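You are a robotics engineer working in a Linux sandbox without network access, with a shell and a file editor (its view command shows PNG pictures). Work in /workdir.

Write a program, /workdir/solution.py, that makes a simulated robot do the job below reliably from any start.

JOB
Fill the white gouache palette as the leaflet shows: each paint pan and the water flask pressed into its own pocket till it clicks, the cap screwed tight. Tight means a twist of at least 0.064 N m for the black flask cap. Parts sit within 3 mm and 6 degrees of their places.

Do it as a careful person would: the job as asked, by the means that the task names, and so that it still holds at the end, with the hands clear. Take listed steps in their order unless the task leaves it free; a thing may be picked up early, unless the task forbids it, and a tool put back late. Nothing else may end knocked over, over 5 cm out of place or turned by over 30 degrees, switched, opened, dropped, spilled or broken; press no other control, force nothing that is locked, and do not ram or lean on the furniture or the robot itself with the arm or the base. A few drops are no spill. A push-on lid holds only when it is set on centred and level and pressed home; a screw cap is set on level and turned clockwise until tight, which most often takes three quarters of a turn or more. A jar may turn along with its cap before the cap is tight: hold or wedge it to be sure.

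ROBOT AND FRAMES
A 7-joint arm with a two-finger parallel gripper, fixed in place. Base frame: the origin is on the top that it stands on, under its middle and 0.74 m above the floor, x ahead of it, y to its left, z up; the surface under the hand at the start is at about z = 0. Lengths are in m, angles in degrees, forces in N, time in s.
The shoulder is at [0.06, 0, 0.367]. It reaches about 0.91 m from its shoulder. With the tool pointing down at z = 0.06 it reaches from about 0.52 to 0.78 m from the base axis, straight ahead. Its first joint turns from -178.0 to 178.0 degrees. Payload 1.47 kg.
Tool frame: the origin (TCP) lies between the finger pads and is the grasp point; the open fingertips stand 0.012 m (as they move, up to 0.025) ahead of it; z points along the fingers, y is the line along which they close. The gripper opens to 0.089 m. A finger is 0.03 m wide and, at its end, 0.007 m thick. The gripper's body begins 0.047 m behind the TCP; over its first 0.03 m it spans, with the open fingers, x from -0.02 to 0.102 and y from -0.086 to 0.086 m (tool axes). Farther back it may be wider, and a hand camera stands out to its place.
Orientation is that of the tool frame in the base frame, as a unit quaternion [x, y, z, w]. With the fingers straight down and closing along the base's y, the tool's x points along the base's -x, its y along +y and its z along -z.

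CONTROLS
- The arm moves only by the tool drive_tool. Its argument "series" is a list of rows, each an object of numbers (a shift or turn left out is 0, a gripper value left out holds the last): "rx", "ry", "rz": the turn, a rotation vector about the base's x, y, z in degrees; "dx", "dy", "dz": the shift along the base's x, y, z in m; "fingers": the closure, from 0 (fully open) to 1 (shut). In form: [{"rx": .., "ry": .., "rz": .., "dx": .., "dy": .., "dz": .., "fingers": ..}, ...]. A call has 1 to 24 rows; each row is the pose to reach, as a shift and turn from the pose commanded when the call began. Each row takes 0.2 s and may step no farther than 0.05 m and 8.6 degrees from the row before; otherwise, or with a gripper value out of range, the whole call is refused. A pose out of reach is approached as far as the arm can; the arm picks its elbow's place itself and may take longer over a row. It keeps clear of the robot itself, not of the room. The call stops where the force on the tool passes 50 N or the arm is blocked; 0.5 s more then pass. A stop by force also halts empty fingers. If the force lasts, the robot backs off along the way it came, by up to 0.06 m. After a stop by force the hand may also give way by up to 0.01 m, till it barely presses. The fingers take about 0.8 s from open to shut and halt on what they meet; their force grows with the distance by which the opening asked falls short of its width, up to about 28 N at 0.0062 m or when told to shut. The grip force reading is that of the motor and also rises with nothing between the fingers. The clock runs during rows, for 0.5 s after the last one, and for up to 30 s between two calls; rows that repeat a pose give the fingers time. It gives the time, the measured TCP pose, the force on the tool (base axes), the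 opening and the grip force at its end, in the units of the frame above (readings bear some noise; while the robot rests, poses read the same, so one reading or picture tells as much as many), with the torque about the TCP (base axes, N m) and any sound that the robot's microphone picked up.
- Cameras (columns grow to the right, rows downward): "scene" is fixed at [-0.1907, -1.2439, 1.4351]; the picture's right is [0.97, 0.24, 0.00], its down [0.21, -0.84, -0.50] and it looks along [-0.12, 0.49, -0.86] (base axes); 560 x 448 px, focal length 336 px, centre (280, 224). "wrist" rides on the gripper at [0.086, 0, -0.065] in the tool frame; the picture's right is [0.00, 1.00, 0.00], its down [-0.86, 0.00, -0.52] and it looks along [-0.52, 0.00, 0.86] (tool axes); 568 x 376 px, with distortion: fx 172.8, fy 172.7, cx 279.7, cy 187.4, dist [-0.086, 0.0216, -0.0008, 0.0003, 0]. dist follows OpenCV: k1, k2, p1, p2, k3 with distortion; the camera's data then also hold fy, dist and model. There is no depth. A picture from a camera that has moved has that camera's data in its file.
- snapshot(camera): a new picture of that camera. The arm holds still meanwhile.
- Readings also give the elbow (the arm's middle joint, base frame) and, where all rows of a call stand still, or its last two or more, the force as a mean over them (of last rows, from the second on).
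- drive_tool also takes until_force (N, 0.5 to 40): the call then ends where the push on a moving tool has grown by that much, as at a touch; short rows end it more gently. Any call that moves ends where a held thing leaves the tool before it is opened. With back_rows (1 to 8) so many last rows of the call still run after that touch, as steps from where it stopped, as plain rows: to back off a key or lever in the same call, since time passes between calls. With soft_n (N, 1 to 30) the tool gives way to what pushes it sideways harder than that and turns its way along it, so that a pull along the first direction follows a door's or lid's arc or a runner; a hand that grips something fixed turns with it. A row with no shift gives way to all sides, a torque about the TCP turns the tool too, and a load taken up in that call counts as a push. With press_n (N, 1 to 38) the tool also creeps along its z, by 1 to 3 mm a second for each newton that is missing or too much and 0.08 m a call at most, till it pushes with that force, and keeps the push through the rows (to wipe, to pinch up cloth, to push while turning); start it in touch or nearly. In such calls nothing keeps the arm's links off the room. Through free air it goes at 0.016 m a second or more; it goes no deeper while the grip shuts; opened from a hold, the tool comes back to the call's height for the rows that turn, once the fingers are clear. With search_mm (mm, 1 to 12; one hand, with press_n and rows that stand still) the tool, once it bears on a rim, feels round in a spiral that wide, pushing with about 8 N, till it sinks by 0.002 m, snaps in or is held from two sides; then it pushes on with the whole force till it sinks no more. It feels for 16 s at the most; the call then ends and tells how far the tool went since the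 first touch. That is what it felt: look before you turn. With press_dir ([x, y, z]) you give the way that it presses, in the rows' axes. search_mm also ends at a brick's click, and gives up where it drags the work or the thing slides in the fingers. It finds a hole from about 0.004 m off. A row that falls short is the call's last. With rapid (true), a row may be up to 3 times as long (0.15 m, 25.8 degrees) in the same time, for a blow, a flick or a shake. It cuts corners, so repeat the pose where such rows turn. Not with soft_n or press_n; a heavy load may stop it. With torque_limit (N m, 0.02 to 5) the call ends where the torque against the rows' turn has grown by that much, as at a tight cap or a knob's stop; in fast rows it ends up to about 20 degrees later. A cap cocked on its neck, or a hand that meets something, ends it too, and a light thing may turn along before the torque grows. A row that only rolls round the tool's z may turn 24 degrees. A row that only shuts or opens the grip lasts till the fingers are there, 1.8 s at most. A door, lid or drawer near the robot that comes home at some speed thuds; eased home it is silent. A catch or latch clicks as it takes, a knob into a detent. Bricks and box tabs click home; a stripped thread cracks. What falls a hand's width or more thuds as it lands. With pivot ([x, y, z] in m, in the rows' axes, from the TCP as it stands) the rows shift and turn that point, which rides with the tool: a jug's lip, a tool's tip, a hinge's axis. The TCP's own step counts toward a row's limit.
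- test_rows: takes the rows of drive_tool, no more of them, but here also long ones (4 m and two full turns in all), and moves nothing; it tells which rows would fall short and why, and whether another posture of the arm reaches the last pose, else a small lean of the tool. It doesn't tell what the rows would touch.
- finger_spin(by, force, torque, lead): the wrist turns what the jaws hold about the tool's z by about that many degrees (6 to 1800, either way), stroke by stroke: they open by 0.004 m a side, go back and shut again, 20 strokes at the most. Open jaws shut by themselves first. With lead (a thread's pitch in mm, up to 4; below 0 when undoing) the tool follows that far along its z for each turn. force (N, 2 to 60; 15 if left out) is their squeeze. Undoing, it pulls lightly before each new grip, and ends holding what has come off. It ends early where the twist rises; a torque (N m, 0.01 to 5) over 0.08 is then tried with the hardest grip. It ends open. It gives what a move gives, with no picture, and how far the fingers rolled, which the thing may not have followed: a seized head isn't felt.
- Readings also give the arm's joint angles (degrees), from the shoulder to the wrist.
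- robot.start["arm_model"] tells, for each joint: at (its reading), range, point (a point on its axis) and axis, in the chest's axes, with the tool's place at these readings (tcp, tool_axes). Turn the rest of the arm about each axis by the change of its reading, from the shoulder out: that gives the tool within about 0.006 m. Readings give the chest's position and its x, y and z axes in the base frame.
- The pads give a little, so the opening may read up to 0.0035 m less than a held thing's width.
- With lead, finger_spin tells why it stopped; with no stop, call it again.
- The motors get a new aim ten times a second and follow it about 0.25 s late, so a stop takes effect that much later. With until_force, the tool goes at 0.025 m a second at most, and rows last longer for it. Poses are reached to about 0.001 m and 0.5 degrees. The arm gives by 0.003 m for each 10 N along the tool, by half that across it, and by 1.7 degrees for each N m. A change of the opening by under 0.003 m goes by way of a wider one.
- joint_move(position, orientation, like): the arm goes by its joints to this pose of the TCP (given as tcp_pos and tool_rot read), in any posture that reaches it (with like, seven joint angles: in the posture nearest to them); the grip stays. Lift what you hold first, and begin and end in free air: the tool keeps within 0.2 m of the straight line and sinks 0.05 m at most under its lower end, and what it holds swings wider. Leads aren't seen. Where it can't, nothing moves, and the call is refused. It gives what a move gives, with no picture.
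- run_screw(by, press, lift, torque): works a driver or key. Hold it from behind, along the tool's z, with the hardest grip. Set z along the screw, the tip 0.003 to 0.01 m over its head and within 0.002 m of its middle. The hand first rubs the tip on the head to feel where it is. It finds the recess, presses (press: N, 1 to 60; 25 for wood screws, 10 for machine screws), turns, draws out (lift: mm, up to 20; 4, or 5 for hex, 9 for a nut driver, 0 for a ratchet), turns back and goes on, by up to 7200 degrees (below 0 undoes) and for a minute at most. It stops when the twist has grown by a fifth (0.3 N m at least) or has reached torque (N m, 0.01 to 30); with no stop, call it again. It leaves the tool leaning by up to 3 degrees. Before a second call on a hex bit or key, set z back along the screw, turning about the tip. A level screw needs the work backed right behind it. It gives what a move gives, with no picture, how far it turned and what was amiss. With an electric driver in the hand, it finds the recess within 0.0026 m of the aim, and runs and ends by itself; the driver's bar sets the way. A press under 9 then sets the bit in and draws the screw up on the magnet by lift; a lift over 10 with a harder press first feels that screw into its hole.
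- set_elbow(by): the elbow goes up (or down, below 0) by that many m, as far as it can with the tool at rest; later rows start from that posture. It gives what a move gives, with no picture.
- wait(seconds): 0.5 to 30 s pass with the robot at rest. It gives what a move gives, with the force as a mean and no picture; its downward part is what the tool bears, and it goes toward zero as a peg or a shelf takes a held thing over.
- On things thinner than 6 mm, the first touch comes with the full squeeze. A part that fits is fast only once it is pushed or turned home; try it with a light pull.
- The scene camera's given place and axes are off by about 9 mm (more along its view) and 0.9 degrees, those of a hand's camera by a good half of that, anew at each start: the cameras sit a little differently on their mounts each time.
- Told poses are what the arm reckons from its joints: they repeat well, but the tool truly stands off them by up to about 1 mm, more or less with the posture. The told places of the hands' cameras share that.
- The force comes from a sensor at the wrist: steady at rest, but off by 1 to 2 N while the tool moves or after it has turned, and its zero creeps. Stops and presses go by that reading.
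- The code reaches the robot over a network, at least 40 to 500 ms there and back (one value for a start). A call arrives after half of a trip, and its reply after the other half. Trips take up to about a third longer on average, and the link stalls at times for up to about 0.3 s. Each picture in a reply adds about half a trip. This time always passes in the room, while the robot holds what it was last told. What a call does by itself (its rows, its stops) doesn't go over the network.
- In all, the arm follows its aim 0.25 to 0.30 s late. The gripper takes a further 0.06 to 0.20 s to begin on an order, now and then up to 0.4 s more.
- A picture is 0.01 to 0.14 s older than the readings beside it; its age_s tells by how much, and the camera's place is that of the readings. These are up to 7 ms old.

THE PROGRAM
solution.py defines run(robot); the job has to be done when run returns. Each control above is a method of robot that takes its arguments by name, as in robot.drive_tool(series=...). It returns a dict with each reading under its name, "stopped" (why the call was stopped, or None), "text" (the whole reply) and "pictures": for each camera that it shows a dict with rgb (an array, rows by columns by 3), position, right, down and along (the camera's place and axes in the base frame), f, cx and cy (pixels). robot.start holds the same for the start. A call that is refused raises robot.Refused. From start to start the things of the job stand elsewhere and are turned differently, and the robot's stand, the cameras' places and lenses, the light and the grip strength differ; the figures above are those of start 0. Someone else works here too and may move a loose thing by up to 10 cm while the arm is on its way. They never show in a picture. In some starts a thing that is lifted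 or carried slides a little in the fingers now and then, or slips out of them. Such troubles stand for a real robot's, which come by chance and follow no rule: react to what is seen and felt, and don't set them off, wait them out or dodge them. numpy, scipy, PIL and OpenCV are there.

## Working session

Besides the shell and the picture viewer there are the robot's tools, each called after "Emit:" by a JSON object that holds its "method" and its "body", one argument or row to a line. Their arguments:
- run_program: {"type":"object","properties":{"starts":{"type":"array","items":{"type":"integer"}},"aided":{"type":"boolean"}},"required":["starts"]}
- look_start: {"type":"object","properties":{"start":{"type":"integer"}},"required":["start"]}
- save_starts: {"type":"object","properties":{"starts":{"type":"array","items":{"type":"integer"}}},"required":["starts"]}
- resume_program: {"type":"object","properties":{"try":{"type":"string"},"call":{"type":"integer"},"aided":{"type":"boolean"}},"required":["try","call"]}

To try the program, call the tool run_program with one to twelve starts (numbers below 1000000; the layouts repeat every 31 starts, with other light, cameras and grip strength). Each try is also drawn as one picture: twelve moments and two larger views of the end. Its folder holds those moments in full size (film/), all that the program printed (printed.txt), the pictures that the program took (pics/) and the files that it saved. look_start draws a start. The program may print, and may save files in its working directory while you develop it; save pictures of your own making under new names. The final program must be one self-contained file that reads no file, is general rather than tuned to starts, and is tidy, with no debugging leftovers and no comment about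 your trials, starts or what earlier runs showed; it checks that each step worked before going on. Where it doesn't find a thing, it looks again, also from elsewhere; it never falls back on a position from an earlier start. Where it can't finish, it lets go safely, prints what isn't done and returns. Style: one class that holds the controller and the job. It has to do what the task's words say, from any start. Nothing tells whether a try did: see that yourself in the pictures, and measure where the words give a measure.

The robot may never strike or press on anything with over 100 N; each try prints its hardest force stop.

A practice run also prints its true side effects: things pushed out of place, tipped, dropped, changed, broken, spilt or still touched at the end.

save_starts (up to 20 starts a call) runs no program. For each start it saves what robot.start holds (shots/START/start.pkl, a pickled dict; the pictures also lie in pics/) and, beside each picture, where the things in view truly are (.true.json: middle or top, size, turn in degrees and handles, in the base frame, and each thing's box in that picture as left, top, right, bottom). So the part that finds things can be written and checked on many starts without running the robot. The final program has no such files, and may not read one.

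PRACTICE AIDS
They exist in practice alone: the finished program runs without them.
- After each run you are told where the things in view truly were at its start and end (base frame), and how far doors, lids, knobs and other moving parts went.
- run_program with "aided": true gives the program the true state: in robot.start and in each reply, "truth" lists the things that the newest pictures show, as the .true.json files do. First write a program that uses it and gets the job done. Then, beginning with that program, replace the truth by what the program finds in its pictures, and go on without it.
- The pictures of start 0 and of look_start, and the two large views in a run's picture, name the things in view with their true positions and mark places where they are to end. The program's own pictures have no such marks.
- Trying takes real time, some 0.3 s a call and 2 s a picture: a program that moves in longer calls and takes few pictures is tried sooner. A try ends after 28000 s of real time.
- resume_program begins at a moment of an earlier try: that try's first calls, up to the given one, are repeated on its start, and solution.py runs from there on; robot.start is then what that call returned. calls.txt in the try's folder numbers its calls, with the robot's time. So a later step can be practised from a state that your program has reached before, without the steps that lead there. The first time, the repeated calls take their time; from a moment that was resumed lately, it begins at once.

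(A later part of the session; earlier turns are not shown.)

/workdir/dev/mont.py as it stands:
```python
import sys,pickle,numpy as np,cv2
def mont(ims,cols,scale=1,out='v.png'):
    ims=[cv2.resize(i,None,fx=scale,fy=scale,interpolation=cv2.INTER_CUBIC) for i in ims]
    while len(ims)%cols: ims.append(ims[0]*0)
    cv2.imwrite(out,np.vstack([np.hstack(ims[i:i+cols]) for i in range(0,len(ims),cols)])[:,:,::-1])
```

```bash
cd /workdir; cat src/55_fit.py src/60_plan.py
```

```text
    # ------------------------------------------------------------------ fitting a part's pose

    def close_up(self, name, view, middle):
        """A picture redrawn as if it had been aimed at a point, with maps of its edges and its paint.

        Edges are kept as complex numbers with twice their angle, so that their two sides count alike.
        """
        eye = self.eye(view)
        along = unit(middle - eye)
        right = unit(np.cross(view.told[:3, 1], along))
        camera = shift(*eye)
        camera[:3, :3] = np.c_[right, np.cross(along, right), along]
        depth, reach = distance(eye, middle), np.linalg.norm(HALF[name]) + 0.022
        pixel = depth / view.focal[0] / CELL
        image = self.top_view(view, placed(camera, middle), (reach, reach), CELL)[0]
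        image = cv2.GaussianBlur(image, (0, 0), 0.45 * pixel)
        grey = image.mean(axis=2)
        gain = pixel / np.sqrt(cv2.GaussianBlur(grey, (0, 0), 6 * pixel) + 20)
        slope_y, slope_x = np.gradient((2 * image - grey[..., None]) * gain[..., None], axis=(0, 1))
        doubled = ((slope_x + 1j * slope_y) ** 2).sum(axis=2)
        strength = np.sqrt(np.abs(doubled)).astype(np.float32) + 1e-6
        strongest = cv2.GaussianBlur(cv2.dilate(strength, np.ones((int(3 * pixel) | 1,) * 2)), (0, 0), pixel)
        edges = -doubled / strength / (strongest + 0.5)
        sharp = np.dstack([edges.real, edges.imag, self.paint(name, image), np.ones_like(grey)]).astype(np.float32)
        maps = {blur: cv2.GaussianBlur(sharp, (0, 0), blur / CELL) * np.float32([np.hypot(1, blur / 0.0012)] * 2 + [1, 1])
                for blur in (0.0012, 0.0008, 0.0004)}
        return SimpleNamespace(camera=camera, scale=depth / CELL, middle=(len(grey) - 1) / 2, maps={0: sharp, **maps},
                               image=image)

    def probes(self, name, close_up, poses):
        """For each pose, the pixels of a close-up to probe and the weights to give its maps there."""
        model = SHAPES[name]
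        seen = inverse(close_up.camera) @ poses
        axes, origins = seen[:, :3, :3].transpose(0, 2, 1), seen[:, None, :3, 3]
        eyes = -(axes @ origins.transpose(0, 2, 1))[..., 0]

        def facing(points, normals):
            return (eyes @ normals.T - (points * normals).sum(axis=1)) / np.linalg.norm(eyes, axis=1, keepdims=True)

        left, right = facing(model.points, model.left), facing(model.points, model.right)
        shown = np.where(left * right < 0, 1.0, np.clip(np.minimum(left, right) / 0.3, 0.0, 1.0) * ~model.soft)
        for middle, half in model.solids:
            shown *= ~hidden(model.points, eyes, middle, half)
        steps = model.steps @ axes
        way = steps[..., 0] + 1j * steps[..., 1]
        length = np.abs(way) + 1e-9
        doubled = way ** 2 / length * shown
        area = facing(model.spots, model.areas)
        area *= np.clip(area / np.linalg.norm(model.areas, axis=1) / 0.4 - 0.25, 0.0, 1.0) * PAINT_WORTH
        weights = np.concatenate([np.dstack([doubled.real, doubled.imag, 0 * length, -MISSING_EDGE * length * shown]),
                                  np.dstack([0 * area, 0 * area, area, -0.4 * area])], axis=1)
        local = np.vstack([model.points, model.spots]) @ axes + origins
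        pixels = local[..., :2] / local[..., 2:] * close_up.scale + close_up.middle
        return pixels.astype(np.float32), weights.astype(np.float32)

    def agreement(self, name, close_ups, poses, blur):
        """How well each pose explains the close-ups."""
        total = 0.0
        for close_up in close_ups:
            pixels, weights = self.probes(name, close_up, poses)
            total += np.einsum("pnm,pnm->p", cv2.remap(close_up.maps[blur], pixels, None, cv2.INTER_LINEAR), weights)
        return total / len(close_ups)

    def quality(self, name, close_ups, pose):
        """The shares of the edges and of the paint that show where a pose puts them."""
        found, expected = np.zeros(2), np.zeros(2)
        for close_up in close_ups:
            pixels, weights = self.probes(name, close_up, pose[None])
            sums = (cv2.remap(close_up.maps[0], pixels, None, cv2.INTER_LINEAR) * weights).sum(axis=(0, 1))
            found += sums[0] + sums[1], sums[2]
            expected += np.hypot(weights[..., 0], weights[..., 1]).sum(), weights[..., 2].sum()
        return (found + [0.0, 1e-6]) / (expected + 1e-6)

    def attitudes(self, name):
        """Orientations that a part may rest in: upright, leaning, on a side or upside down."""
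        rests = [turn(), turn(x=180), turn(x=90), turn(y=90)]
        rests += [turn(z=way) @ turn(x=lean) @ turn(z=-way) for way in range(0, 180, 45) for lean in (25, 45)]
        rests += [turn(z=way) @ turn(x=lean) @ turn(z=-way) for way in (0, 90) for lean in (68, 112, 155)]
        if name == "cap":
            rests = [turn(x=lean) for lean in (0, 22, 40, 65, 90, 115, 140, 158, 180)]
        return np.array([turn(z=yaw) @ rest for rest in rests
                         for yaw in range(0, 360 if abs(rest[2, 2]) < 0.99 else 180, 15)])

    def depth_below(self, name, poses):
        """How far a part reaches below its middle."""
        upward = np.abs(poses[..., 2, :3])
        if name == "cap":
            return HALF[name][0] * np.hypot(upward[..., 0], upward[..., 1]) + HALF[name][2] * upward[..., 2]
        return upward @ HALF[name]

    def first_guesses(self, name, close_ups, middle):
        """The best place near a point and above the table for each attitude, the best attitude first."""
        poses = self.attitudes(name)
        poses[:, :3, 3] = middle
        offsets = np.array(list(itertools.product(np.arange(-0.0175, 0.018, 0.0025), repeat=3)))
        totals, span = 0.0, 14
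        for close_up in close_ups:
            pixels, weights = self.probes(name, close_up, poses)
            maps = cv2.resize(close_up.maps[0.0012], None, fx=0.25, fy=0.25, interpolation=cv2.INTER_AREA)
            column, row = np.moveaxis(np.clip(np.round((pixels - 1.5) / 4).astype(int), 0, len(maps) - 1), -1, 0)
            drawn = np.zeros((len(poses), *maps.shape), np.float32)
            np.add.at(drawn, (np.arange(len(poses))[:, None], row, column), weights)
            windows = sliding_window_view(np.pad(maps, ((span, span), (span, span), (0, 0))), maps.shape)
            scores = drawn.reshape(len(poses), -1) @ windows.reshape((2 * span + 1) ** 2, -1).T
            moved = np.clip(np.round(offsets @ close_up.camera[:3, :2] / (4 * CELL)).astype(int), -span, span) + span
            totals = totals + scores[:, moved[:, 1] * (2 * span + 1) + moved[:, 0]]
        foot = middle[2] + offsets[:, 2] - self.depth_below(name, poses)[:, None]
        totals[foot < -0.006] = -1.0
        poses[:, :3, 3] += offsets[totals.argmax(axis=1)]
        return poses[np.argsort(-totals.max(axis=1))]

    def climb(self, name, close_ups, poses, schedule, freedom=np.eye(6), floor=None):
        """Improve poses by random steps along the rows of freedom (shift, turn), and return the best.

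        The schedule tells how many poses to keep, the size of the steps, the blur and the number of rounds.
        With a floor, the part is kept resting at that height.
        """
        for keep, step, blur, rounds in schedule:
            poses = poses[:keep]
            for _ in range(rounds):
                moves = self.random.normal(size=(20, len(freedom))) @ freedom * step / np.sqrt(len(freedom))
                moves = np.vstack([np.zeros(6), moves, -moves])
                turns = Rotation.from_rotvec(moves[:, 3:] * 1.5 / np.linalg.norm(HALF[name])).as_matrix()
                trials = np.repeat(poses[:, None], len(moves), axis=1)
                trials[..., :3, :3] = turns @ trials[..., :3, :3]
                trials[..., :3, 3] += moves[:, :3]
                if floor is not None:
                    trials[..., 2, 3] = floor + self.depth_below(name, trials)
                scores = self.agreement(name, close_ups, trials.reshape(-1, 4, 4), blur).reshape(len(poses), -1)
                poses = trials[np.arange(len(poses)), scores.argmax(axis=1)]
            poses = poses[np.argsort(-scores.max(axis=1))]
        return poses[0]

    def fit_near(self, name, views, pose):
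        """The pose that fits best within a few millimetres of one expected, or None if the part is not there."""
        close_ups = [self.close_up(name, view, pose[:3, 3]) for view in views]
        pose = self.climb(name, close_ups, pose[None], FINE_FIT, np.eye(6)[[0, 1, 5]])
        edges, paint = self.quality(name, close_ups, pose)
        self.note("   near", name, round(edges, 2), round(paint, 2))
        return pose if edges > LEAST_EDGES[name] - 0.08 and paint > LEAST_PAINT else None

    def floor_under(self, name, pose):
        """The height of the table or the board if a part seems to rest on one of them, else None."""
        x, y, z = np.abs(apply(inverse(self.palette), pose[:3, 3]))
        beyond, foot = max(x - BOARD_HALF[0], y - BOARD_HALF[1]), z - self.depth_below(name, pose)
        floors = [0.0] * int(beyond > -HALF[name].max()) + [BOARD_TOP] * int(beyond < 0.003)
        floor = min(floors, key=lambda height: abs(height - foot))
        return floor if foot - floor < 0.005 else None

    def may_lean(self, name, pose):
        """Whether a part lies so near the board's edge or some other thing that it could be propped on it."""
        size = np.linalg.norm(HALF[name][:2]) if name in PANS else np.linalg.norm(HALF[name])
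        beyond = (np.abs(apply(inverse(self.palette), pose[:3, 3])[:2]) - BOARD_HALF).max()
        middle = np.array([[*pose[:2, 3], BOARD_TOP + 0.003, size]])
        return abs(beyond) < size or self.clearance(np.eye(4), middle, self.raised(self.obstacles(skip=name))) < 0.0

    def fit_anew(self, name, views, middle):
        """The part's pose in any attitude near a point, and how clearly it shows; one that lies flat is set level."""
        close_ups = [self.close_up(name, view, middle) for view in views]
        pose = self.climb(name, close_ups, self.first_guesses(name, close_ups, middle), BROAD_FIT + FINE_FIT)
        if name == "cap":
            pose = self.climb(name, close_ups, np.array([pose, pose @ turn(x=180)]), FINE_FIT)
        upward = pose[:3, np.abs(pose[2, :3]).argmax()]
        upward = upward * np.sign(upward[2])
        if name == "cap" and abs(pose[2, 2]) < 0.7:
            upward = unit(UP - pose[:3, 2] * pose[2, 2])
        freedom = np.eye(6)
        if angle_between(upward, UP) < (8.0 if self.may_lean(name, pose) else 16.0):
            pose = placed(turn(*unit(np.cross(upward, UP)) * angle_between(upward, UP)) @ pose, pose[:3, 3])
            freedom = freedom[[0, 1, 2, 5]]
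        pose = self.climb(name, close_ups, pose[None], FINE_FIT, freedom, self.floor_under(name, pose))
        edges, paint = self.quality(name, close_ups, pose)
        is_plain = paint > LEAST_PAINT or (name in PANS and edges > 0.5 and self.shows_underside(views, pose))
        return pose, edges * is_plain, (edges, paint)

    def shows_underside(self, views, pose):
        """Whether a pan at a pose beside the white palette turns its white underside up."""
        patches = [self.top_view(view, pose @ shift(z=-0.007), (0.005, 0.01), 0.005)[0] for view in views]
        light, saturation, _ = self.tones(np.mean(patches, axis=(0, 1, 2)))
        beside = (np.abs(apply(inverse(self.palette), pose[:3, 3])[:2]) > PLATE_HALF).any()
        return pose[2, 2] < -0.8 and light > 0.7 and saturation < 0.2 and beside

    def views_of(self, name, views, place):
        """Up to three pictures that show a place clearly, from near by and from different sides."""
        chosen, obstacles, size = [], self.obstacles(skip=name), np.linalg.norm(HALF[name])
        outline = place + 0.7 * size * np.vstack([np.eye(3), -np.eye(3)])
        for view in sorted(views, key=lambda view: distance(self.eye(view), place)):
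            way = self.eye(view) - place
            if (self.in_sight(view, self.project(view, outline)).all() and angle_between(way, UP) < 60.0
                    and not self.blocked(self.eye(view), place, 0.5 * size, obstacles)
                    and all(angle_between(way, self.eye(other) - place) > 12.0 for other in chosen)):
                chosen.append(view)
        return chosen[:3]

    def identify(self, name, views, expected=(), ruled_out=()):
        """Look for a part in the pictures, first at the expected places. Tells whether it was found.

        A pan that lies upside down is white, and so stands out as the flask does.
        """
        def places():
            yield from expected
            for look, count in [(name, 4)] + [("flask", 2)] * (name in PANS):
                yield from [place for place in self.sightings(name, views, look)
                            if all(distance(place[:2], other[:2]) > 0.025 for other in [*expected, *ruled_out])][:count]

        best, found = LEAST_EDGES[name], None
        for place in places():
            chosen = self.views_of(name, views, place)
            if chosen:
                pose, clearness, q = self.fit_anew(name, chosen, place)
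                self.note("   fit", name, len(chosen), np.round(q, 2), (apply(inverse(self.palette), pose[:3, 3]) * 1000).round(), round(angle_between(pose[:3, 2], UP)))
                clearness -= 0.06 * (len(chosen) == 1)
                if clearness > best and self.is_vacant(name, pose[:3, 3]):
                    best, found = clearness, pose
                if best > LEAST_EDGES[name] + 0.12:
                    break
        if found is not None:
            self.parts[name] = found
        return found is not None

    # ------------------------------------------------------------------ searching

    def survey(self, views, middle, half, limit):
        """Add pictures until an area (palette frame) has been seen twice all over, and learn what stands round it."""
        x, y = self.table_grid(0.04)
        area = (np.abs(x - middle[0]) <= half[0]) & (np.abs(y - middle[1]) <= half[1]) & (y < BOARD_HALF[1] + 0.06)
        spots = apply(self.palette, np.c_[x[area], y[area], np.full(area.sum(), 0.02)])
        spots = spots[[self.clearance(shift(*spot), np.zeros((1, 4)), self.stacked(STAND)) > 0.05
                       and distance(spot[:2], SHOULDER[:2]) < 0.9 for spot in spots]]

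        def seen_in(view):
            ways = self.eye(view) - spots
            ranges = np.linalg.norm(ways, axis=1)
            return self.in_sight(view, self.project(view, spots), 15.0) & (ways[:, 2] > 0.65 * ranges) & (ranges < 0.38)

        def gain(tool, eye):
            return need @ seen_in(SimpleNamespace(**{**vars(self.last_view), "told": tool @ self.mount}))

        views, tried = list(views), np.zeros(len(spots))
        for _ in range(limit):
            need = np.maximum(2.0 - sum(seen_in(view) for view in views), 0.0) * 0.3 ** tried
            crowding = np.exp(-np.linalg.norm(spots[:, None] - spots, axis=2) ** 2 / 0.12 ** 2) @ need
            if crowding.max(initial=0.0) < 1.5:
                break
            target = spots[np.argmax(crowding * (1 - 0.4 * np.linalg.norm(spots - self.tool[:3, 3], axis=1)))]
            tried += np.linalg.norm(spots - target, axis=1) < 0.07
            try:
                views.append(self.look_at(target, 0.26, lambda tool, eye: -4 * gain(tool, eye) / min(need.sum(), 60.0)))
            except RuntimeError:
                self.note("survey: no look at", target.round(2))
        return views

    def look_twice(self, aim, height):
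        """Two pictures of a point from different sides."""
        first = self.look_at(aim, height)
        way = self.eye(first) - aim
        return [first, self.look_at(aim, height, lambda tool, eye: max(0.0, 38.0 - angle_between(eye - aim, way)) / 10)]

    def look_closely(self, name):
        """Fit a part anew from two close pictures, and its neighbours too. Tells whether it showed there."""
        def shows_in_both(name):
            return len(self.views_of(name, views, self.parts[name][:3, 3])) > 1

        aim, seat = self.parts[name][:3, 3], self.seat(name)[:3, 3]
        views = self.look_twice(aim, 0.15)
        self.track_leaflet(views)
        self.find_clutter(views)
        for other, pose in list(self.parts.items()):
            if other not in self.seated + [name] and distance(pose[:3, 3], aim) < 0.15 and shows_in_both(other):
                self.identify(other, views, [pose[:3, 3]])
        if not self.identify(name, views, [aim] + [seat] * (0.005 < distance(aim, seat) < 0.08)):
            del self.parts[name]
        return name in self.parts and distance(self.parts[name][:3, 3], aim) < 0.04 and shows_in_both(name)

    def locate(self, name):
        """Get a part's exact pose. If it is not where it was, search round that place and then everywhere."""
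        last = apply(inverse(self.palette), self.parts.get(name, self.tool)[:3, 3])
        areas = [(last, (0.13, 0.13), 3)] * (name in self.parts) + [((0, 0), WORK_AREA, 12)] * 2
        views, ruled_out = [], []
        for _ in range(10):
            if name in self.parts:
                aim = self.parts[name][:3, 3]
                if self.look_closely(name):
                    return
                ruled_out += [aim] * (name not in self.parts and bool(views))
            elif not (views and self.identify(name, views, ruled_out=ruled_out)):
                self.require(areas, "it was not found")
                self.note("searching for", name)
                views, ruled_out = self.survey([], *areas.pop(0)), []
        raise RuntimeError("it was not seen clearly")

    # ------------------------------------------------------------------ planning a grasp

    def grips(self, name, pose):
        """Ways to hold a part that lies so, each with a cost for how weak or slanted it is.

        The fingers close along the y axis of the part's frame turned by `spin`. They lean round that axis,
        and as a last resort they meet the part's faces at a skew.
        """
        level, top = GRIP_LEVEL[name], min(HALF[name][2], FLASK_SHOULDER)
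        offsets = np.array(list(itertools.product((0.0, -0.005, 0.005, -0.01, 0.01), (0.0, -0.005, -0.0025, 0.003))))
        spins, weakness = (range(0, 360, 30), 8.0) if name == "cap" else (range(0, 360, 90), 3.0)
        for spin, lean, skew in itertools.product(spins, range(-180, 180, 6), (0, -9, 9, -18, 18)):
            aim = turn(z=spin) @ shift(z=level) @ turn(y=180.0 + lean) @ turn(x=skew)
            slant = angle_between(-(pose @ aim)[:3, 2], UP)
            if slant >= 64.0:
                continue
            across, width = (0.005, 0.03) if name == "cap" else np.abs(turn(z=spin)[:2, :2] @ HALF[name][:2]) * [1, 2]
            heights = np.linspace(-HALF[name][2], top, 21) * 0.95 - level
            face = np.reshape(np.meshgrid(np.linspace(-0.93, 0.93, 15) * across, heights), (2, -1))
            along_x, along_z = turn(y=180.0 + lean)[np.ix_((0, 2), (0, 2))].T @ face
            along_z += width / 2 * np.sin(np.radians(abs(skew)))
            covers = np.mean((np.abs(along_x - offsets[:, :1]) < 0.014) & (along_z < offsets[:, 1:]), axis=1)
            covers /= np.mean((np.abs(face[0]) < 0.014) & (face[1] > 0))
            for (aside, bite), cover in zip(offsets[covers > 0.2], covers[covers > 0.2]):
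                cost = (weakness * max(0.0, 1 - cover) ** 2 + 12 * max(0.0, 0.45 - cover) + np.sqrt(abs(skew))
                        + 40 * (abs(aside) + abs(bite)) + abs(lean) / 150 + 0.4 * (slant / 45) ** 2)
                square = lean == skew == aside == 0 and -0.003 < bite <= 0 and (name not in PANS or spin % 180 == 0)
                yield cost, SimpleNamespace(tool=aim @ shift(x=aside, z=bite - fingertip_reach(width)), width=width,
                                            play=GRIP_PLAY + abs(skew) / 3000, spin=spin, lean=lean, square=square,
                                            kind=(width, lean, skew, aside, bite))

    def awkwardness(self, tool, grip, obstacles):
        """A cost for gripping or letting go at a pose, from the room round the hand and the arm's strain."""
        spheres = self.hand_spheres(grip.width + grip.play)
        gap = self.clearance(tool, np.vstack([spheres, self.hand_spheres(grip.width)]), obstacles)
        if gap < LEAST_GAP:
            return np.inf
        strain = max(self.strain(tool), self.strain(tool @ shift(z=-STAND_OFF)))
        if strain > 2.5:
            return np.inf
        on_the_way = np.vstack([spheres - [0, 0, back, 0] for back in (0.003, 0.006, 0.01, 0.015, 0.025, STAND_OFF)])
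        gap = min(gap, self.clearance(tool, on_the_way, obstacles))
        if gap < LEAST_GAP:
            return np.inf
        roomy = self.clearance(tool, spheres[spheres[:, 2] < 0.0], obstacles)
        return (max(0.0, 0.0055 - gap) / 0.002) ** 2 + 30 * max(0.0, 0.018 - roomy) + 2 * strain

    def free_spots(self, name, obstacles):
        """The two best level places with room to set a part down and take it up again."""
        x, y = self.table_grid(0.03)
        beyond = np.maximum(np.abs(x) - BOARD_HALF[0], np.abs(y) - BOARD_HALF[1])
        usable = (np.abs(beyond) > 0.04) & (np.abs(x) < BOARD_HALF[0] + 0.05) & (y > -0.23) & (y < 0.07)
        spots = apply(self.palette, np.c_[x[usable], y[usable], np.where(beyond[usable] < 0, BOARD_TOP, 0.0)])
        things, here = self.raised(obstacles), self.parts.get(name, self.tool)[:3, 3]

        def cost(spot):
            near, far = (self.clearance(shift(*spot), np.array([[0.0, 0.0, z, 0.0]]), things) for z in (0.015, 0.1))
            return (60 * max(0.0, 0.07 - near) + 8 * max(0.0, 0.14 - far)
                    + 8 * max(0.0, abs(distance(spot[:2], SHOULDER[:2]) - 0.47) - 0.07)
                    + distance(spot, here) + distance(spot, self.seat(name)[:3, 3]))

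        ranked = sorted(spots, key=cost)
        return [ranked[0], next(spot for spot in ranked if distance(spot, ranked[0]) > 0.12)]

    def destinations(self, name, grip, roll, spots, obstacles):
        """Poses to take a held part to, as (cost, (pose, is its seat)), the best first.

        A part that cannot go straight to its seat is set down upright, or so little tipped that it sinks
        upright, or failing that on its side. One that lies upside down in a tight place is first moved as it is.
        """
        options = []
        if grip.square:
            for yaw in range(0, 360, 30 if name == "cap" else 180):
                pose = self.seat(name) @ turn(z=yaw)
                eye = apply(inverse(self.palette) @ pose @ grip.tool, self.mount[:3, 3])
                options.append((2.0 * distance(eye[:2], (0.03, -0.02)), (pose, True)))
        tips = [(0, UPRIGHT_REGRIP), (-90, LYING_REGRIP), (90, LYING_REGRIP), (180, INVERTED_REGRIP)]
        tips += [(tip, UPRIGHT_REGRIP + abs(tip) / 12) for tip in (-36, -24, -12, 12, 24, 36) if name != "flask"]
        for tip, cost in tips:
            attitude = turn(y=tip) @ turn(z=-grip.spin)
            resting = placed(attitude, UP * self.depth_below(name, attitude))
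            spheres = self.hand_spheres(grip.width)
            if (apply(resting @ grip.tool, spheres[:, :3])[:, 2] - spheres[:, 3]).min() < 0.001:
                continue
            for (number, spot), yaw in itertools.product(enumerate(spots), range(0, 360, 30)):
                pose = shift(*spot) @ turn(z=yaw) @ resting
                sideways = abs(unit((spot - SHOULDER) * [1, 1, 0]) @ turn(z=yaw)[:3, 0])
                options.append((cost + 0.3 * number + 2 * sideways * (abs(tip) == 90), (pose, False)))

        def surcharge(option):
            pose, is_seat = option
            tool = pose @ grip.tool
            turning = abs(self.posture(tool).roll - roll) / 300
            if is_seat:
                return turning + self.strain(tool) + (0.0 if self.clearance(tool, self.hand_spheres(grip.width), obstacles) > 0 else np.inf)
            return turning + self.awkwardness(tool, grip, obstacles)

        return cheapest_first(by_cost(options), surcharge)

    def plan_grasps(self, name):
        """Grips for a located part, the best first, counting in what each lets the hand do next."""
        pose, obstacles = self.parts[name], self.obstacles(skip=name)
        spots, onward_costs = self.free_spots(name, obstacles), {}

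        def least_onward(grip):
            return 0.0 if grip.square else UPRIGHT_REGRIP + max(abs(grip.lean) - 40, 0) / 16

        def taking(grip):
            tool = pose @ grip.tool
            failures = sum(is_near(tool, failed, 0.012, 15.0) for failed in self.failed_grasps)
            return self.awkwardness(tool, grip, obstacles) + 2.5 * failures

        def bringing(grip):
            roll = self.posture(pose @ grip.tool).roll
            if grip.square or grip.kind not in onward_costs:
                onward_costs[grip.kind] = next(self.destinations(name, grip, roll, spots, obstacles), (np.inf,))[0]
            return onward_costs[grip.kind] - least_onward(grip) + abs(roll - self.reply["joint angles"][6]) / 1000

        options = by_cost((cost + least_onward(grip), grip) for cost, grip in self.grips(name, pose))
        return cheapest_first(cheapest_first(options, taking), bringing)
```

```bash
cd /workdir; cat src/70_job.py src/90_run.py; cat dev/lib2.py; cat dev/xN.py; cat dev/mkresume.py
```

```text
    # ------------------------------------------------------------------ handling

    def settle(self, goal):
        """Go to a pose near by, and correct what the arm falls short of it."""
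        self.require(self.slide(goal), f"the hand was stopped ({self.reply['stopped']})")
        if distance(goal[:3, 3], self.tool[:3, 3]) > 0.0004:
            self.slide(goal)

    def pick_up(self, name):
        """Grip a located part and lift it."""
        def approaches():
            tried = []
            for cost, grip in self.plan_grasps(name):
                tool = self.parts[name] @ grip.tool
                if all(np.linalg.norm(rotation_between(tool, other)) > 3.0 for other in tried):
                    tried.append(tool)
                    grip.cost = cost
                    yield tool @ shift(z=-STAND_OFF), [tool], grip

        grip = self.travel(approaches())
        self.note("  grip", round(grip.cost, 2), "spin", grip.spin, "kind", np.round(grip.kind, 4).tolist(), "square", grip.square)
        self.set_opening(grip.width + grip.play)
        pose = self.fit_near(name, [self.shoot()], self.parts[name])
        self.require(pose is not None and distance(pose[:3, 3], self.parts[name][:3, 3]) < 0.003, "it is no longer there")
        self.note("  shift", ((pose - self.parts[name])[:3, 3] * 1000).round(1))
        self.parts[name] = pose = placed(self.parts[name], (pose[:3, 3] + self.parts[name][:3, 3]) / 2)
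        grasp = pose @ grip.tool
        self.failed_grasps.append(grasp)
        self.slide(grasp, 0.005, until_force=6.0)
        self.require(distance(grasp[:3, 3], self.tool[:3, 3]) < 0.003, "the fingers met something on their way down")
        self.set_opening(0.0)
        self.require(-0.004 < self.reply["gripper_width"] - grip.width < grip.play - 0.008, "the grip missed it")
        self.failed_grasps.pop()
        in_hand = inverse(grip.tool)
        in_hand[[0, 2], 3] = (inverse(self.tool) @ pose)[[0, 2], 3]
        self.held = SimpleNamespace(name=name, in_hand=in_hand, grip=grip)
        del self.parts[name]
        if name == "cap" and grip.square and self.is_seated(name, pose, 0.008):
            self.unscrew(CAP_TURN)
        self.slide(self.tool @ shift(z=-0.022))
        self.check_hold()

    def check_hold(self):
        self.require(self.reply["gripper_width"] > self.held.grip.width - 0.005, "it slipped out of the fingers")

    def check_slide(self, view):
        """See how far the held part has slid down or swung round between the fingers, and allow for it."""
        name, expected = self.held.name, self.tool @ self.held.in_hand
        _, across, along = self.tool[:3, :3].T
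        close_ups = [self.close_up(name, view, expected[:3, 3])]
        freedom = np.array([[*along, 0, 0, 0], [0, 0, 0, *across]])

        def best_of(swings, freedom):
            starts = np.array([placed(turn(*across * swing) @ expected, expected[:3, 3] + along * slip)
                               for slip, swing in itertools.product(np.arange(-0.004, 0.012, 0.001), swings)])
            starts = starts[np.argsort(-self.agreement(name, close_ups, starts, 0.0008))]
            return self.climb(name, close_ups, starts, FINE_FIT, freedom)

        slid, swung = best_of([0], freedom[:1]), best_of(range(-40, 41, 5), freedom)
        scores = self.agreement(name, close_ups, np.array([slid, swung]), 0)
        has_swung = scores[1] > 1.3 * scores[0] and abs(rotation_between(expected, swung) @ across) > 6.0
        pose = swung if has_swung else slid
        self.note("  in hand", ((pose - expected)[:3, 3] @ along * 1000).round(1), (rotation_between(expected, swung) @ across).round(1), (scores[1] / scores[0]).round(2), self.quality(name, close_ups, pose).round(2))
        if self.quality(name, close_ups, pose)[0] > 0.35 and (has_swung or (pose - expected)[:3, 3] @ along > -0.0015):
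            self.held.in_hand = inverse(self.tool) @ pose
            self.held.grip.tool = inverse(self.held.in_hand)
            self.require(not has_swung, "it swung round in the fingers")

    def carry(self, to_seat=True):
        """Take the held part to just above its seat or a free spot. Returns that pose, and whether it is the seat."""
        name, grip, obstacles = self.held.name, self.held.grip, self.obstacles()

        def approaches():
            for cost, (pose, is_seat) in self.destinations(name, grip, self.reply["joint angles"][6],
                                                           self.free_spots(name, obstacles), obstacles):
                if to_seat or not is_seat:
                    tool = pose @ inverse(self.held.in_hand)
                    yield shift(z=HOVER[name] if is_seat else 0.015) @ tool, [tool], (pose, is_seat)

        destination = self.travel(approaches())
        self.note("  to", "seat" if destination[1] else "spot", (apply(inverse(self.palette), destination[0][:3, 3]) * 1000).round(), round(angle_between(destination[0][:3, 2], UP)))
        self.check_hold()
        return destination

    def let_go(self, pose):
        """Open the fingers a little and draw back, leaving the part at about that pose."""
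        self.parts[self.held.name] = pose
        self.set_opening(max(self.reply["gripper_width"], self.held.grip.width) + GRIP_PLAY - 0.003)
        self.held = None
        self.slide(self.tool @ shift(z=-STAND_OFF - 0.005))

    def set_down(self, pose):
        """Lower the held part until it rests, and let go."""
        self.slide(shift(z=-0.004) @ pose @ inverse(self.held.in_hand), 0.003, until_force=4.0)
        self.note("  set down", (self.tool @ self.held.in_hand - pose)[:3, 3].round(4), self.reply["force"])
        self.let_go(pose)

    def line_up(self, pose):
        """Above the seat, look at both the palette and the held part, and bring the two in line.

        Returns the pose that the tool will have with the part at its seat.
        """
        view, on_palette = self.shoot(), inverse(self.palette) @ pose
        if not self.fit_palette([view], [self.palette], False):
            self.take_in_scene()
            raise RuntimeError("the palette was not where it had been")
        self.check_slide(view)
        goal = self.palette @ on_palette @ inverse(self.held.in_hand)
        self.settle(shift(z=HOVER[self.held.name] - 0.006) @ goal)
        self.note("  lined up", ((self.tool - goal)[:3, 3] * 1000).round(1), rotation_between(self.tool, goal).round(1))
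        return goal

    def lower(self, goal, force):
        """Lower the held part to its seat with a force; where it lands on a rim, feel round for the way in."""
        def is_down():
            self.check_hold()
            return self.tool[2, 3] - goal[2, 3] < 0.0025 or "snap" in self.sounds[heard:]

        heard = len(self.sounds)
        for push in (force, force + 3.0):
            self.slide(shift(z=-0.005) @ goal, 0.001, until_force=push)
            self.note("  lowered", ((self.tool - goal)[:3, 3] * 1000).round(1), self.reply["force"])
            if is_down():
                return
        self.command("drive_tool", series=[{}] * 4, press_n=2 * force, search_mm=3.5)
        self.note("  searched", ((self.tool - goal)[:3, 3] * 1000).round(1), self.reply["force"], self.reply["stopped"])
        self.require(is_down() or self.tool[2, 3] - goal[2, 3] < 0.0035, "it does not go in")

    def press_in(self, goal):
        """Push the held part into its pocket, and see that it sits there."""
        name = self.held.name
        self.lower(goal, 7.0)
        self.let_go(self.tool @ self.held.in_hand)
        self.require(self.shows_seated(name, [self.shoot()]), "it does not show in its pocket")

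    def press_again(self, name):
        """Press a seated pan down with the shut fingertips, or the flask by its sides, clear of its cap."""
        width, level = (2 * HALF[name][0], GRIP_LEVEL[name]) if name == "flask" else (0.0, HALF[name][2])
        tools = [self.seat(name) @ turn(z=yaw) @ shift(z=level + fingertip_reach(width)) @ turn(y=180.0)
                 for yaw in range(90, 450, 180 if width else 90)]
        tools.sort(key=lambda tool: self.strain(tool) + abs(self.posture(tool).roll - self.reply["joint angles"][6]) / 300)
        tool = self.travel((tool @ shift(z=-STAND_OFF), [tool], tool) for tool in tools)
        self.set_opening(width + GRIP_PLAY if width else 0.003)
        self.settle(tool @ shift(z=0.0 if width else -0.008))
        if width:
            self.set_opening(0.0)
        self.slide(tool @ shift(z=0.006), 0.001, until_force=7.0)
        if width:
            self.set_opening(width + GRIP_PLAY)
        self.slide(tool @ shift(z=-STAND_OFF - 0.005))

    def secure(self):
        """Press seated parts home, the latest first, until as many catches have clicked and held as there are parts."""
        def missing():
            return len(clipped) - self.sounds.count("snap") + self.sounds.count("pop")

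        clipped = [name for name in reversed(self.seated) if name != "cap"]
        for name in clipped:
            for attempt in range(4):
                heard = len(self.sounds)
                if missing() > 0:
                    self.note("  pressing again", name)
                    self.press_again(name)
                if len(self.sounds) == heard and attempt > 0:
                    break
        self.require(missing() <= 0, "a part does not click home")

    def is_seated(self, name, pose, tolerance=0.0025):
        """Whether a pose is that of a part in its place."""
        seat = self.seat(name)
        askew = 0.0 if name == "cap" else abs(pose[:3, 0] @ seat[:3, 1])
        return distance(pose[:3, 3], seat[:3, 3]) < tolerance and angle_between(pose[:3, 2], UP) < 6.0 and askew < 0.1

    def shows_seated(self, name, views):
        pose = self.fit_near(name, views, self.seat(name))
        if pose is not None:
            self.note("  at", name, ((pose - self.seat(name))[:3, 3] * 1000).round(1), rotation_between(self.seat(name), pose).round(1))
        return pose is not None and self.is_seated(name, pose)

    def screw_on(self, goal):
        """Set the held cap on the flask's neck and turn it clockwise until it is tight. A cocked cap comes off again."""
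        self.lower(shift(z=CAP_TRAVEL) @ goal, 4.0)
        rolled, tight = 0.0, False
        for _ in range(4):
            if not tight and rolled < 2 * CAP_TURN:
                reply = self.command("finger_spin", by=CAP_TURN + 100, force=15, torque=CAP_TORQUE, lead=CAP_LEAD)
                rolled, tight = rolled + reply["fingers rolled"], "twist" in (reply["stopped"] or "")
                self.note("  spin", ((self.tool - goal)[:3, 3] * 1000).round(1), reply["fingers rolled"], reply["stopped"])
        if not tight or rolled < 0.6 * CAP_TURN:
            self.unscrew(min(rolled, CAP_TURN))
            raise RuntimeError("it does not run down the thread")
        self.let_go(self.seat("cap"))
        self.require(self.shows_seated("cap", [self.shoot()]), "it does not show screwed down")

    def unscrew(self, turned):
        """Turn the cap back until it is off its thread, and keep hold of it."""
        self.command("finger_spin", by=-turned - 200, force=30, lead=-CAP_LEAD)
        self.note("  spin back", self.reply["fingers rolled"], self.reply["stopped"], self.reply["gripper_width"])
        self.set_opening(0.0)

    def recover(self):
        """After a setback, leave nothing in the hand and get it clear."""
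        if self.held and self.reply["gripper_width"] > self.held.grip.width - 0.005:
            try:
                self.slide(self.tool @ shift(z=-0.02))
                self.set_down(self.carry(to_seat=False)[0])
            except (RuntimeError, self.robot.Refused):
                self.note("SETBACK in recovery")
                if self.reply["gripper_width"] > self.held.grip.width - 0.005:
                    self.slide(placed(self.tool, [*self.tool[:2, 3], 0.02]), 0.004, until_force=4.0)
        if self.held:
            pose = self.tool @ self.held.in_hand
            self.parts[self.held.name] = placed(pose, [*pose[:2, 3], BOARD_TOP + HALF[self.held.name][2]])
            self.held = None
        if self.reply["grip_force"] > 5.0:
            self.set_opening(max(self.reply["gripper_width"] + 0.01, 0.04))
        self.slide(self.tool @ shift(z=-STAND_OFF))
        self.rise(CRUISE_HEIGHT)

    # ------------------------------------------------------------------ the job

    def take_in_scene(self):
        """Find the palette, and then the things round it."""
        views = self.find_palette()
        self.parts = {name: self.seat(name) for name in self.seated}
        self.clutter_map = None
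        self.balance_white(views)
        views = self.survey(views[1:], (0.0, -0.04), (0.40, 0.21), 10) + views[:1]
        self.leaflet, _ = self.match_leaflet(views)
        self.find_clutter(views)
        for name in STEPS:
            if name not in self.seated and not self.held:
                self.identify(name, views)

    def bring_home(self, name, may_stay):
        """Take a part to its seat, by way of a free spot if it has to be gripped anew."""
        for _ in range(6):
            self.note(name)
            self.locate(name)
            if may_stay and name != "cap" and self.is_seated(name, self.parts[name]):
                return
            self.pick_up(name)
            pose, is_seat = self.carry()
            if is_seat:
                (self.screw_on if name == "cap" else self.press_in)(self.line_up(pose))
                return
            self.set_down(pose)
        raise RuntimeError("it could not be brought into a good grip")

    def install(self, name):
        """Do one step of the leaflet, and try again after a setback."""
        may_stay = True
        for attempts_left in reversed(range(8)):
            try:
                self.bring_home(name, may_stay)
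                self.parts[name], may_stay = self.seat(name), False
                self.seated.append(name)
                self.secure()
                return
            except (RuntimeError, self.robot.Refused) as setback:
                self.note("SETBACK", setback)
                self.seated = [other for other in self.seated if other != name]
                self.require(attempts_left, f"{name}: {setback}")
                self.recover()

    def inspect(self):
        """Look at the filled palette from two sides, and strike off the parts that do not show in their places.

        The cap hides the flask, and vouches for it.
        """
        views = self.look_twice(apply(self.palette, [0.0, -0.015, 0.03]), 0.16)
        self.fit_palette(views, [self.palette] * 2, False)
        self.seated = [name for name in self.seated if name == "flask"
                       or self.shows_seated(name, self.views_of(name, views, self.seat(name)[:3, 3]) or views)]
        self.note("inspected", len(self.seated))

    def run(self):
        try:
            self.take_in_scene()
            for name in STEPS:
                self.install(name)
            self.inspect()
            for name in STEPS:
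                if name not in self.seated:
                    self.install(name)
            print("The palette is filled and the cap is tight.")
        except (RuntimeError, self.robot.Refused) as trouble:
            print(f"Stopped: {trouble}. Not done: {', '.join(name for name in STEPS if name not in self.seated)}.")
        self.recover()
        self.rise(0.2)


def run(robot):
    PaletteFiller(robot).run()
exec(open('/workdir/dev/lib.py').read())
def load2(run):
    d=pickle.load(open(f'/workdir/runs/{run}/shots.pkl','rb'))
    j=object.__new__(PaletteFiller)
    j.mount=d['mount']; j.mount_error=d['err']; j.palette=d['palette']; j.white=d['white']; j.random=np.random.default_rng(0); j.clutter=[]; j.clutter_map=None; j.failed_grasps=[]; j.parts={}; j.seated=[]; j.held=None; j.reply=dict(t=0); j.leaflet=j.palette@shift(y=0.15)
    j.note=lambda *a:None
    return j,d['shots']
def at_shot(j,x):
    j.tool=x['tool']; j.held=x['held'] and SimpleNamespace(**x['held'],grip=SimpleNamespace())
    if x['palette'] is not None: j.palette=x['palette']; j.leaflet=x['leaflet']
    j.parts=dict(x['parts']); j.seated=list(x['seated']); j.clutter=list(x['clutter']); j.reply={'t':x['t'],'gripper_width':x['w'],'joint angles':x['j']}
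    v=j.as_view(x['pic']); v.truth={t['name']:t for t in x['truth'] or []}; v.tag=x['tag']
    return v
"""usage: mkresume.py run time -> prints call number; writes dev/x_state.py with the state at the last shot before that time"""
import sys,pickle,base64,re,numpy as np
run,t=sys.argv[1],float(sys.argv[2])
d=pickle.load(open(f'/workdir/runs/{run}/shots.pkl','rb'))
x=[s for s in d['shots'] if s['t']<=t][-1]
calls=[l.split() for l in open(f'/workdir/runs/{run}/calls.txt')]
call=[c for c in calls if c[3]=='snapshot' and float(c[1])>=x['t']-0.05][0]
start=int(run.split('start')[1])%31
am=d.get('arm_model') or pickle.load(open(f'/workdir/shots/{start}/start.pkl','rb'))['arm_model']
sounds=[w for l in open(f'/workdir/runs/{run}/log.txt') if 'heard' in l and float(l[1:l.index(']')])<=x['t'] for w in l.split()[2:]]
st=dict(mount=d['mount'],mount_error=d['err'],white=d['white'],palette=x['palette'],leaflet=x['leaflet'],clutter=x['clutter'],parts=x['parts'],seated=x['seated'],sounds=sounds,arm_model={k:np.array(v) for k,v in am.items()})
def lit(v):
    if isinstance(v,np.ndarray): return f'np.array({v.tolist()})'
    if isinstance(v,dict): return '{'+','.join(f'{k!r}:{lit(w)}' for k,w in v.items())+'}'
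    if isinstance(v,(list,tuple)): return '['+','.join(map(lit,v))+']'
    return repr(v)
open('/workdir/dev/x_state.py','w').write(f'''
def resumed(robot):
    j=object.__new__(Dev); j.robot=robot; j.sounds=[]; j.take_readings(robot.start); j.shots=[]; j.log=open('log.txt','w')
    vars(j).update(random=np.random.default_rng(0),clutter_map=None,held=None,failed_grasps=[],last_view=None,cap_top=UP)
    vars(j).update({lit(st)})
    j.shoot()
    return j
''')
print('call',call[0],x['tag'],x['t'],x['seated'],'held',x['held'] and x['held']['name'])cat: dev/xN.py: No such file or directory
```

```bash
cd /workdir; grep -n "" runs/038_start85/log.txt | sed -n 1,200p | cut -c1-200 | tail -90; sed -n 95,115p runs/038_start85/calls.txt | cut -c1-200; cat dev/lib.py
```

```text
1:[3] palette match 0.92 [0.471 0.074] [-0.71 -0.71]
2:[7] palette match 0.8
3:[13] palette match 0.79
4:[16] palette match 0.7
5:[20] palette match 0.87
6:[20] palette fit [-3.43 -6.32 -0.57 -0.23  5.92  6.07  0.65  0.1  -0.3  -0.48] 779 803
7:[20] palette fit [-0.01 -0.01 -0.01 -0.24  5.98  6.21  0.67  0.14 -0.32 -0.48] 797 811
8:[61]    fit yellow 3 [0.71 0.99] [-289.  136.   12.] 41
9:[61]    fit orange 3 [0.52 0.86] [ 244. -144.    7.] 0
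10:[61]    fit red 3 [0.58 0.85] [-219.  -58.   16.] 0
11:[61]    fit blue 3 [0.53 0.96] [-258. -122.   16.] 0
12:[61]    fit green 2 [0.59 0.85] [248. 130.  15.] 26
13:[61]    fit brown 3 [0.48 0.66] [-268.  -56.   16.] 0
14:[61]    fit flask 3 [0.54 1.  ] [  49. -161.   15.] 90
15:[61]    fit cap 2 [0.33 0.02] [-423.  193.   15.] 145
16:[61]    fit cap 3 [0.56 1.  ] [ 121. -101.   17.] 0
17:[61] yellow
18:[77]    fit yellow 2 [0.78 0.99] [-289.  136.   12.] 41
19:[88]   grip 16.5 spin 0 kind [0.032, -36.0, -9.0, 0.0, -0.0025] square False
20:[90]    near yellow 0.77 0.99
21:[90]   shift [-0.3 -0.1  0. ]
22:[99]   to spot [-120. -180.   10.] 24
23:[100]   set down [-0.0007  0.0002  0.0014] [-0.2, 0.2, 0.8]
24:[103] yellow
25:[108]    fit yellow 2 [0.7  0.97] [-121. -182.    7.] 0
26:[112]   grip 0.58 spin 0 kind [0.032, 0.0, 0.0, 0.0, 0.0] square True
27:[113]    near yellow 0.73 0.97
28:[113]   shift [ 0.4 -0.   0. ]
29:[120]   to seat [-100.  -22.   26.] 0
30:[120]   TRUE in hand [ 0.7 -0.1  2.4] 0
31:[120] palette fit [ 0.53  0.1   0.03 -0.14] 8 9
32:[120]   in hand 2.5 -2.4 1.02 [0.63 0.97]
33:[122]   lined up [0.9 0.5 9. ] [ 0.  -0.1 -0.1]
34:[125]   heard snap
35:[125]   lowered [-0.2  0.3  0.3] [-0.5, 0.2, 0.4]
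36:[127]    near yellow 0.69 0.94
37:[127]   at yellow [0.4 0.1 0. ] [ 0.   0.  -0.3]
38:[127] orange
39:[134]    fit orange 2 [0.68 0.99] [ 243. -144.    7.] 0
40:[134] centring the arm False [23.0, -1.1, 0.7, 170.3, -0.7, 11.0, -140.5]
41:[143] centring the arm False [15.3, 1.2, 7.7, 162.6, -0.5, 16.5, 0.1]
42:[145] centring the arm False [15.3, 1.1, 7.7, 162.6, -0.5, 16.5, 0.5]
43:[148] SETBACK there is no clear way for the arm
44:[149] orange
45:[156]    fit orange 2 [0.68 0.98] [ 243. -144.    7.] 0
46:[156] centring the arm False [36.2, -1.0, -12.8, 170.6, -2.4, 10.3, -138.8]
47:[165] centring the arm False [26.6, 1.0, -3.2, 162.8, 0.0, 16.1, 0.3]
48:[167] centring the arm False [26.6, 1.0, -3.2, 162.9, 0.0, 16.1, 0.2]
49:[169] SETBACK there is no clear way for the arm
50:[170] orange
51:[179]    fit orange 2 [0.69 0.99] [ 243. -144.    7.] 0
52:[179] centring the arm False [42.8, -1.4, -19.9, 170.4, -3.6, 11.2, -138.8]
53:[189] centring the arm False [32.7, 1.0, -9.3, 162.8, 1.1, 16.0, -0.6]
54:[191] centring the arm False [32.7, 1.0, -9.3, 162.9, 1.0, 16.0, -0.7]
55:[193] SETBACK there is no clear way for the arm
56:[195] orange
57:[202]    fit orange 2 [0.59 0.99] [ 243. -144.    7.] 0
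58:[202] centring the arm False [-11.2, -0.5, -2.2, 169.5, 0.8, 10.7, 135.8]
59:[212] centring the arm False [-5.5, 0.7, -7.6, 163.3, 0.1, 15.9, 0.0]
60:[214] centring the arm False [-5.5, 0.7, -7.6, 163.3, 0.1, 15.9, 0.1]
61:[216] SETBACK there is no clear way for the arm
62:[218] orange
63:[227]    fit orange 2 [0.7 1. ] [ 243. -144.    7.] 0
64:[227] centring the arm False [30.1, 0.2, -13.8, 168.7, 0.3, 11.1, -133.9]
65:[236] centring the arm False [22.9, 0.8, -6.9, 162.9, 0.0, 16.5, 0.0]
66:[238] centring the arm False [22.9, 0.8, -6.9, 163.0, 0.1, 16.5, -0.1]
67:[240] SETBACK there is no clear way for the arm
68:[242] orange
69:[250]    fit orange 2 [0.59 0.99] [ 243. -144.    7.] 0
70:[250] centring the arm False [-16.0, -0.3, 2.8, 169.3, 1.3, 11.1, 135.4]
71:[259] centring the arm False [-9.5, 0.6, -3.5, 163.2, 0.8, 16.3, -0.6]
72:[261] centring the arm False [-9.5, 0.6, -3.5, 163.2, 0.8, 16.3, -0.5]
73:[263] SETBACK there is no clear way for the arm
74:[264] orange
75:[272]    fit orange 2 [0.71 1.  ] [ 243. -144.    7.] 0
76:[272] centring the arm False [25.3, 0.3, -9.1, 168.6, -0.9, 11.0, -132.8]
77:[281] centring the arm False [19.4, 0.7, -3.2, 163.2, 0.6, 16.2, -0.6]
78:[283] centring the arm False [19.3, 0.7, -3.2, 163.2, 0.6, 16.2, -0.7]
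79:[285] SETBACK there is no clear way for the arm
80:[286] orange
81:[294]    fit orange 2 [0.6  0.99] [ 243. -144.    7.] 0
82:[294] centring the arm False [-19.5, -0.2, 6.5, 169.1, 1.6, 11.4, 135.2]
83:[303] centring the arm False [-13.0, 0.5, 0.1, 163.4, -0.3, 16.0, 0.2]
84:[305] centring the arm False [-12.9, 0.5, 0.1, 163.4, -0.3, 16.0, 0.3]
85:[307] SETBACK there is no clear way for the arm
95 130.3 s drive_tool
96 130.5 s snapshot
97 130.7 s test_rows
98 133.5 s drive_tool
99 133.6 s snapshot
100 139.7 s drive_tool
101 143.3 s joint_move
102 144.4 s drive_tool
103 145.4 s joint_move
104 146.6 s drive_tool
105 147.5 s joint_move
106 148.5 s drive_tool
107 149.3 s drive_tool
108 149.5 s test_rows
109 152.9 s drive_tool
110 152.9 s snapshot
111 153.2 s test_rows
112 155.9 s drive_tool
113 156.0 s snapshot
114 161.5 s drive_tool
115 164.9 s joint_move
import pickle,glob,sys,numpy as np,cv2
src=''.join(open(f).read() for f in sorted(glob.glob('/workdir/src/*.py')))
exec(compile(src,'src','exec'))
sys.path.insert(0,'/workdir/dev')
from mont import mont
NAMES={n:n+' paint pan' for n in PANS}; NAMES.update(flask='water flask',cap='black flask cap')
def load(f,cls=None):
    d=pickle.load(open(f,'rb'))
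    j=object.__new__(cls or PaletteFiller)
    j.mount=d['mount']; j.mount_error=d['err']; j.palette=d['palette']; j.random=np.random.default_rng(0); j.clutter=[]; j.clutter_map=None; j.last_seen={}; j.failed_grasps=[]; j.parts={}; j.seated=[]; j.held=None; j.reply=dict(t=0); j.leaflet=j.palette@shift(y=0.15)
    vs=[]; truth={}
    for x in d['shots']:
        j.tool=x['tool']; v=j.as_view(x['pic']); v.tag=x['tag']
        for t in x['truth'] or []: truth[t['name']]=t
        v.truth=dict(truth); vs.append(v)
    j.views=[v for v in vs if v.tag in('palette','survey')]
    j.note=lambda *a:None
    if not d.get('new'): j.fit_palette(vs[1:5],[j.palette]*4,True)
    return j,vs,truth
def crop(j,v,c,r=40):
    p=j.project(v,np.array(c)); 
    return cv2.getRectSubPix(v.rgb,(2*r,2*r),tuple(map(float,np.round(p)+0.5))).clip(0,255).astype(np.uint8)

FILES=sorted(glob.glob('/workdir/runs/010_start*/shots.pkl'))+sorted(glob.glob('/workdir/runs/009_start*/shots.pkl'))[1:]
def overlay(j,name,patch,pose,size=200):
    im=cv2.resize(patch.image.clip(0,255).astype(np.uint8),(size,size),interpolation=cv2.INTER_CUBIC); k=size/len(patch.image)
    px,w=j.probes(name,patch,pose[None]); n=len(SHAPES[name].points)
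    for p,q in zip(px[0,:n],w[0,:n]):
        if q[3]<-1e-4*MISSING_EDGE: cv2.circle(im,tuple(np.round(((p+0.5)*k-0.5)*16).astype(int).tolist()),12,(0,255,255),-1,cv2.LINE_AA,4)
    return im
def errors(pose,t,name):
    tilt=angle_between(pose[:3,2],UP); yaw=np.degrees(np.arctan2(pose[1,0],pose[0,0]))
    dy=0 if name=='cap' or t.get('tilt',0)>60 else (yaw-t['yaw']+90)%180-90
    return (pose[:3,3]-t['centre'])*1e3,tilt-t.get('tilt',0),dy
```

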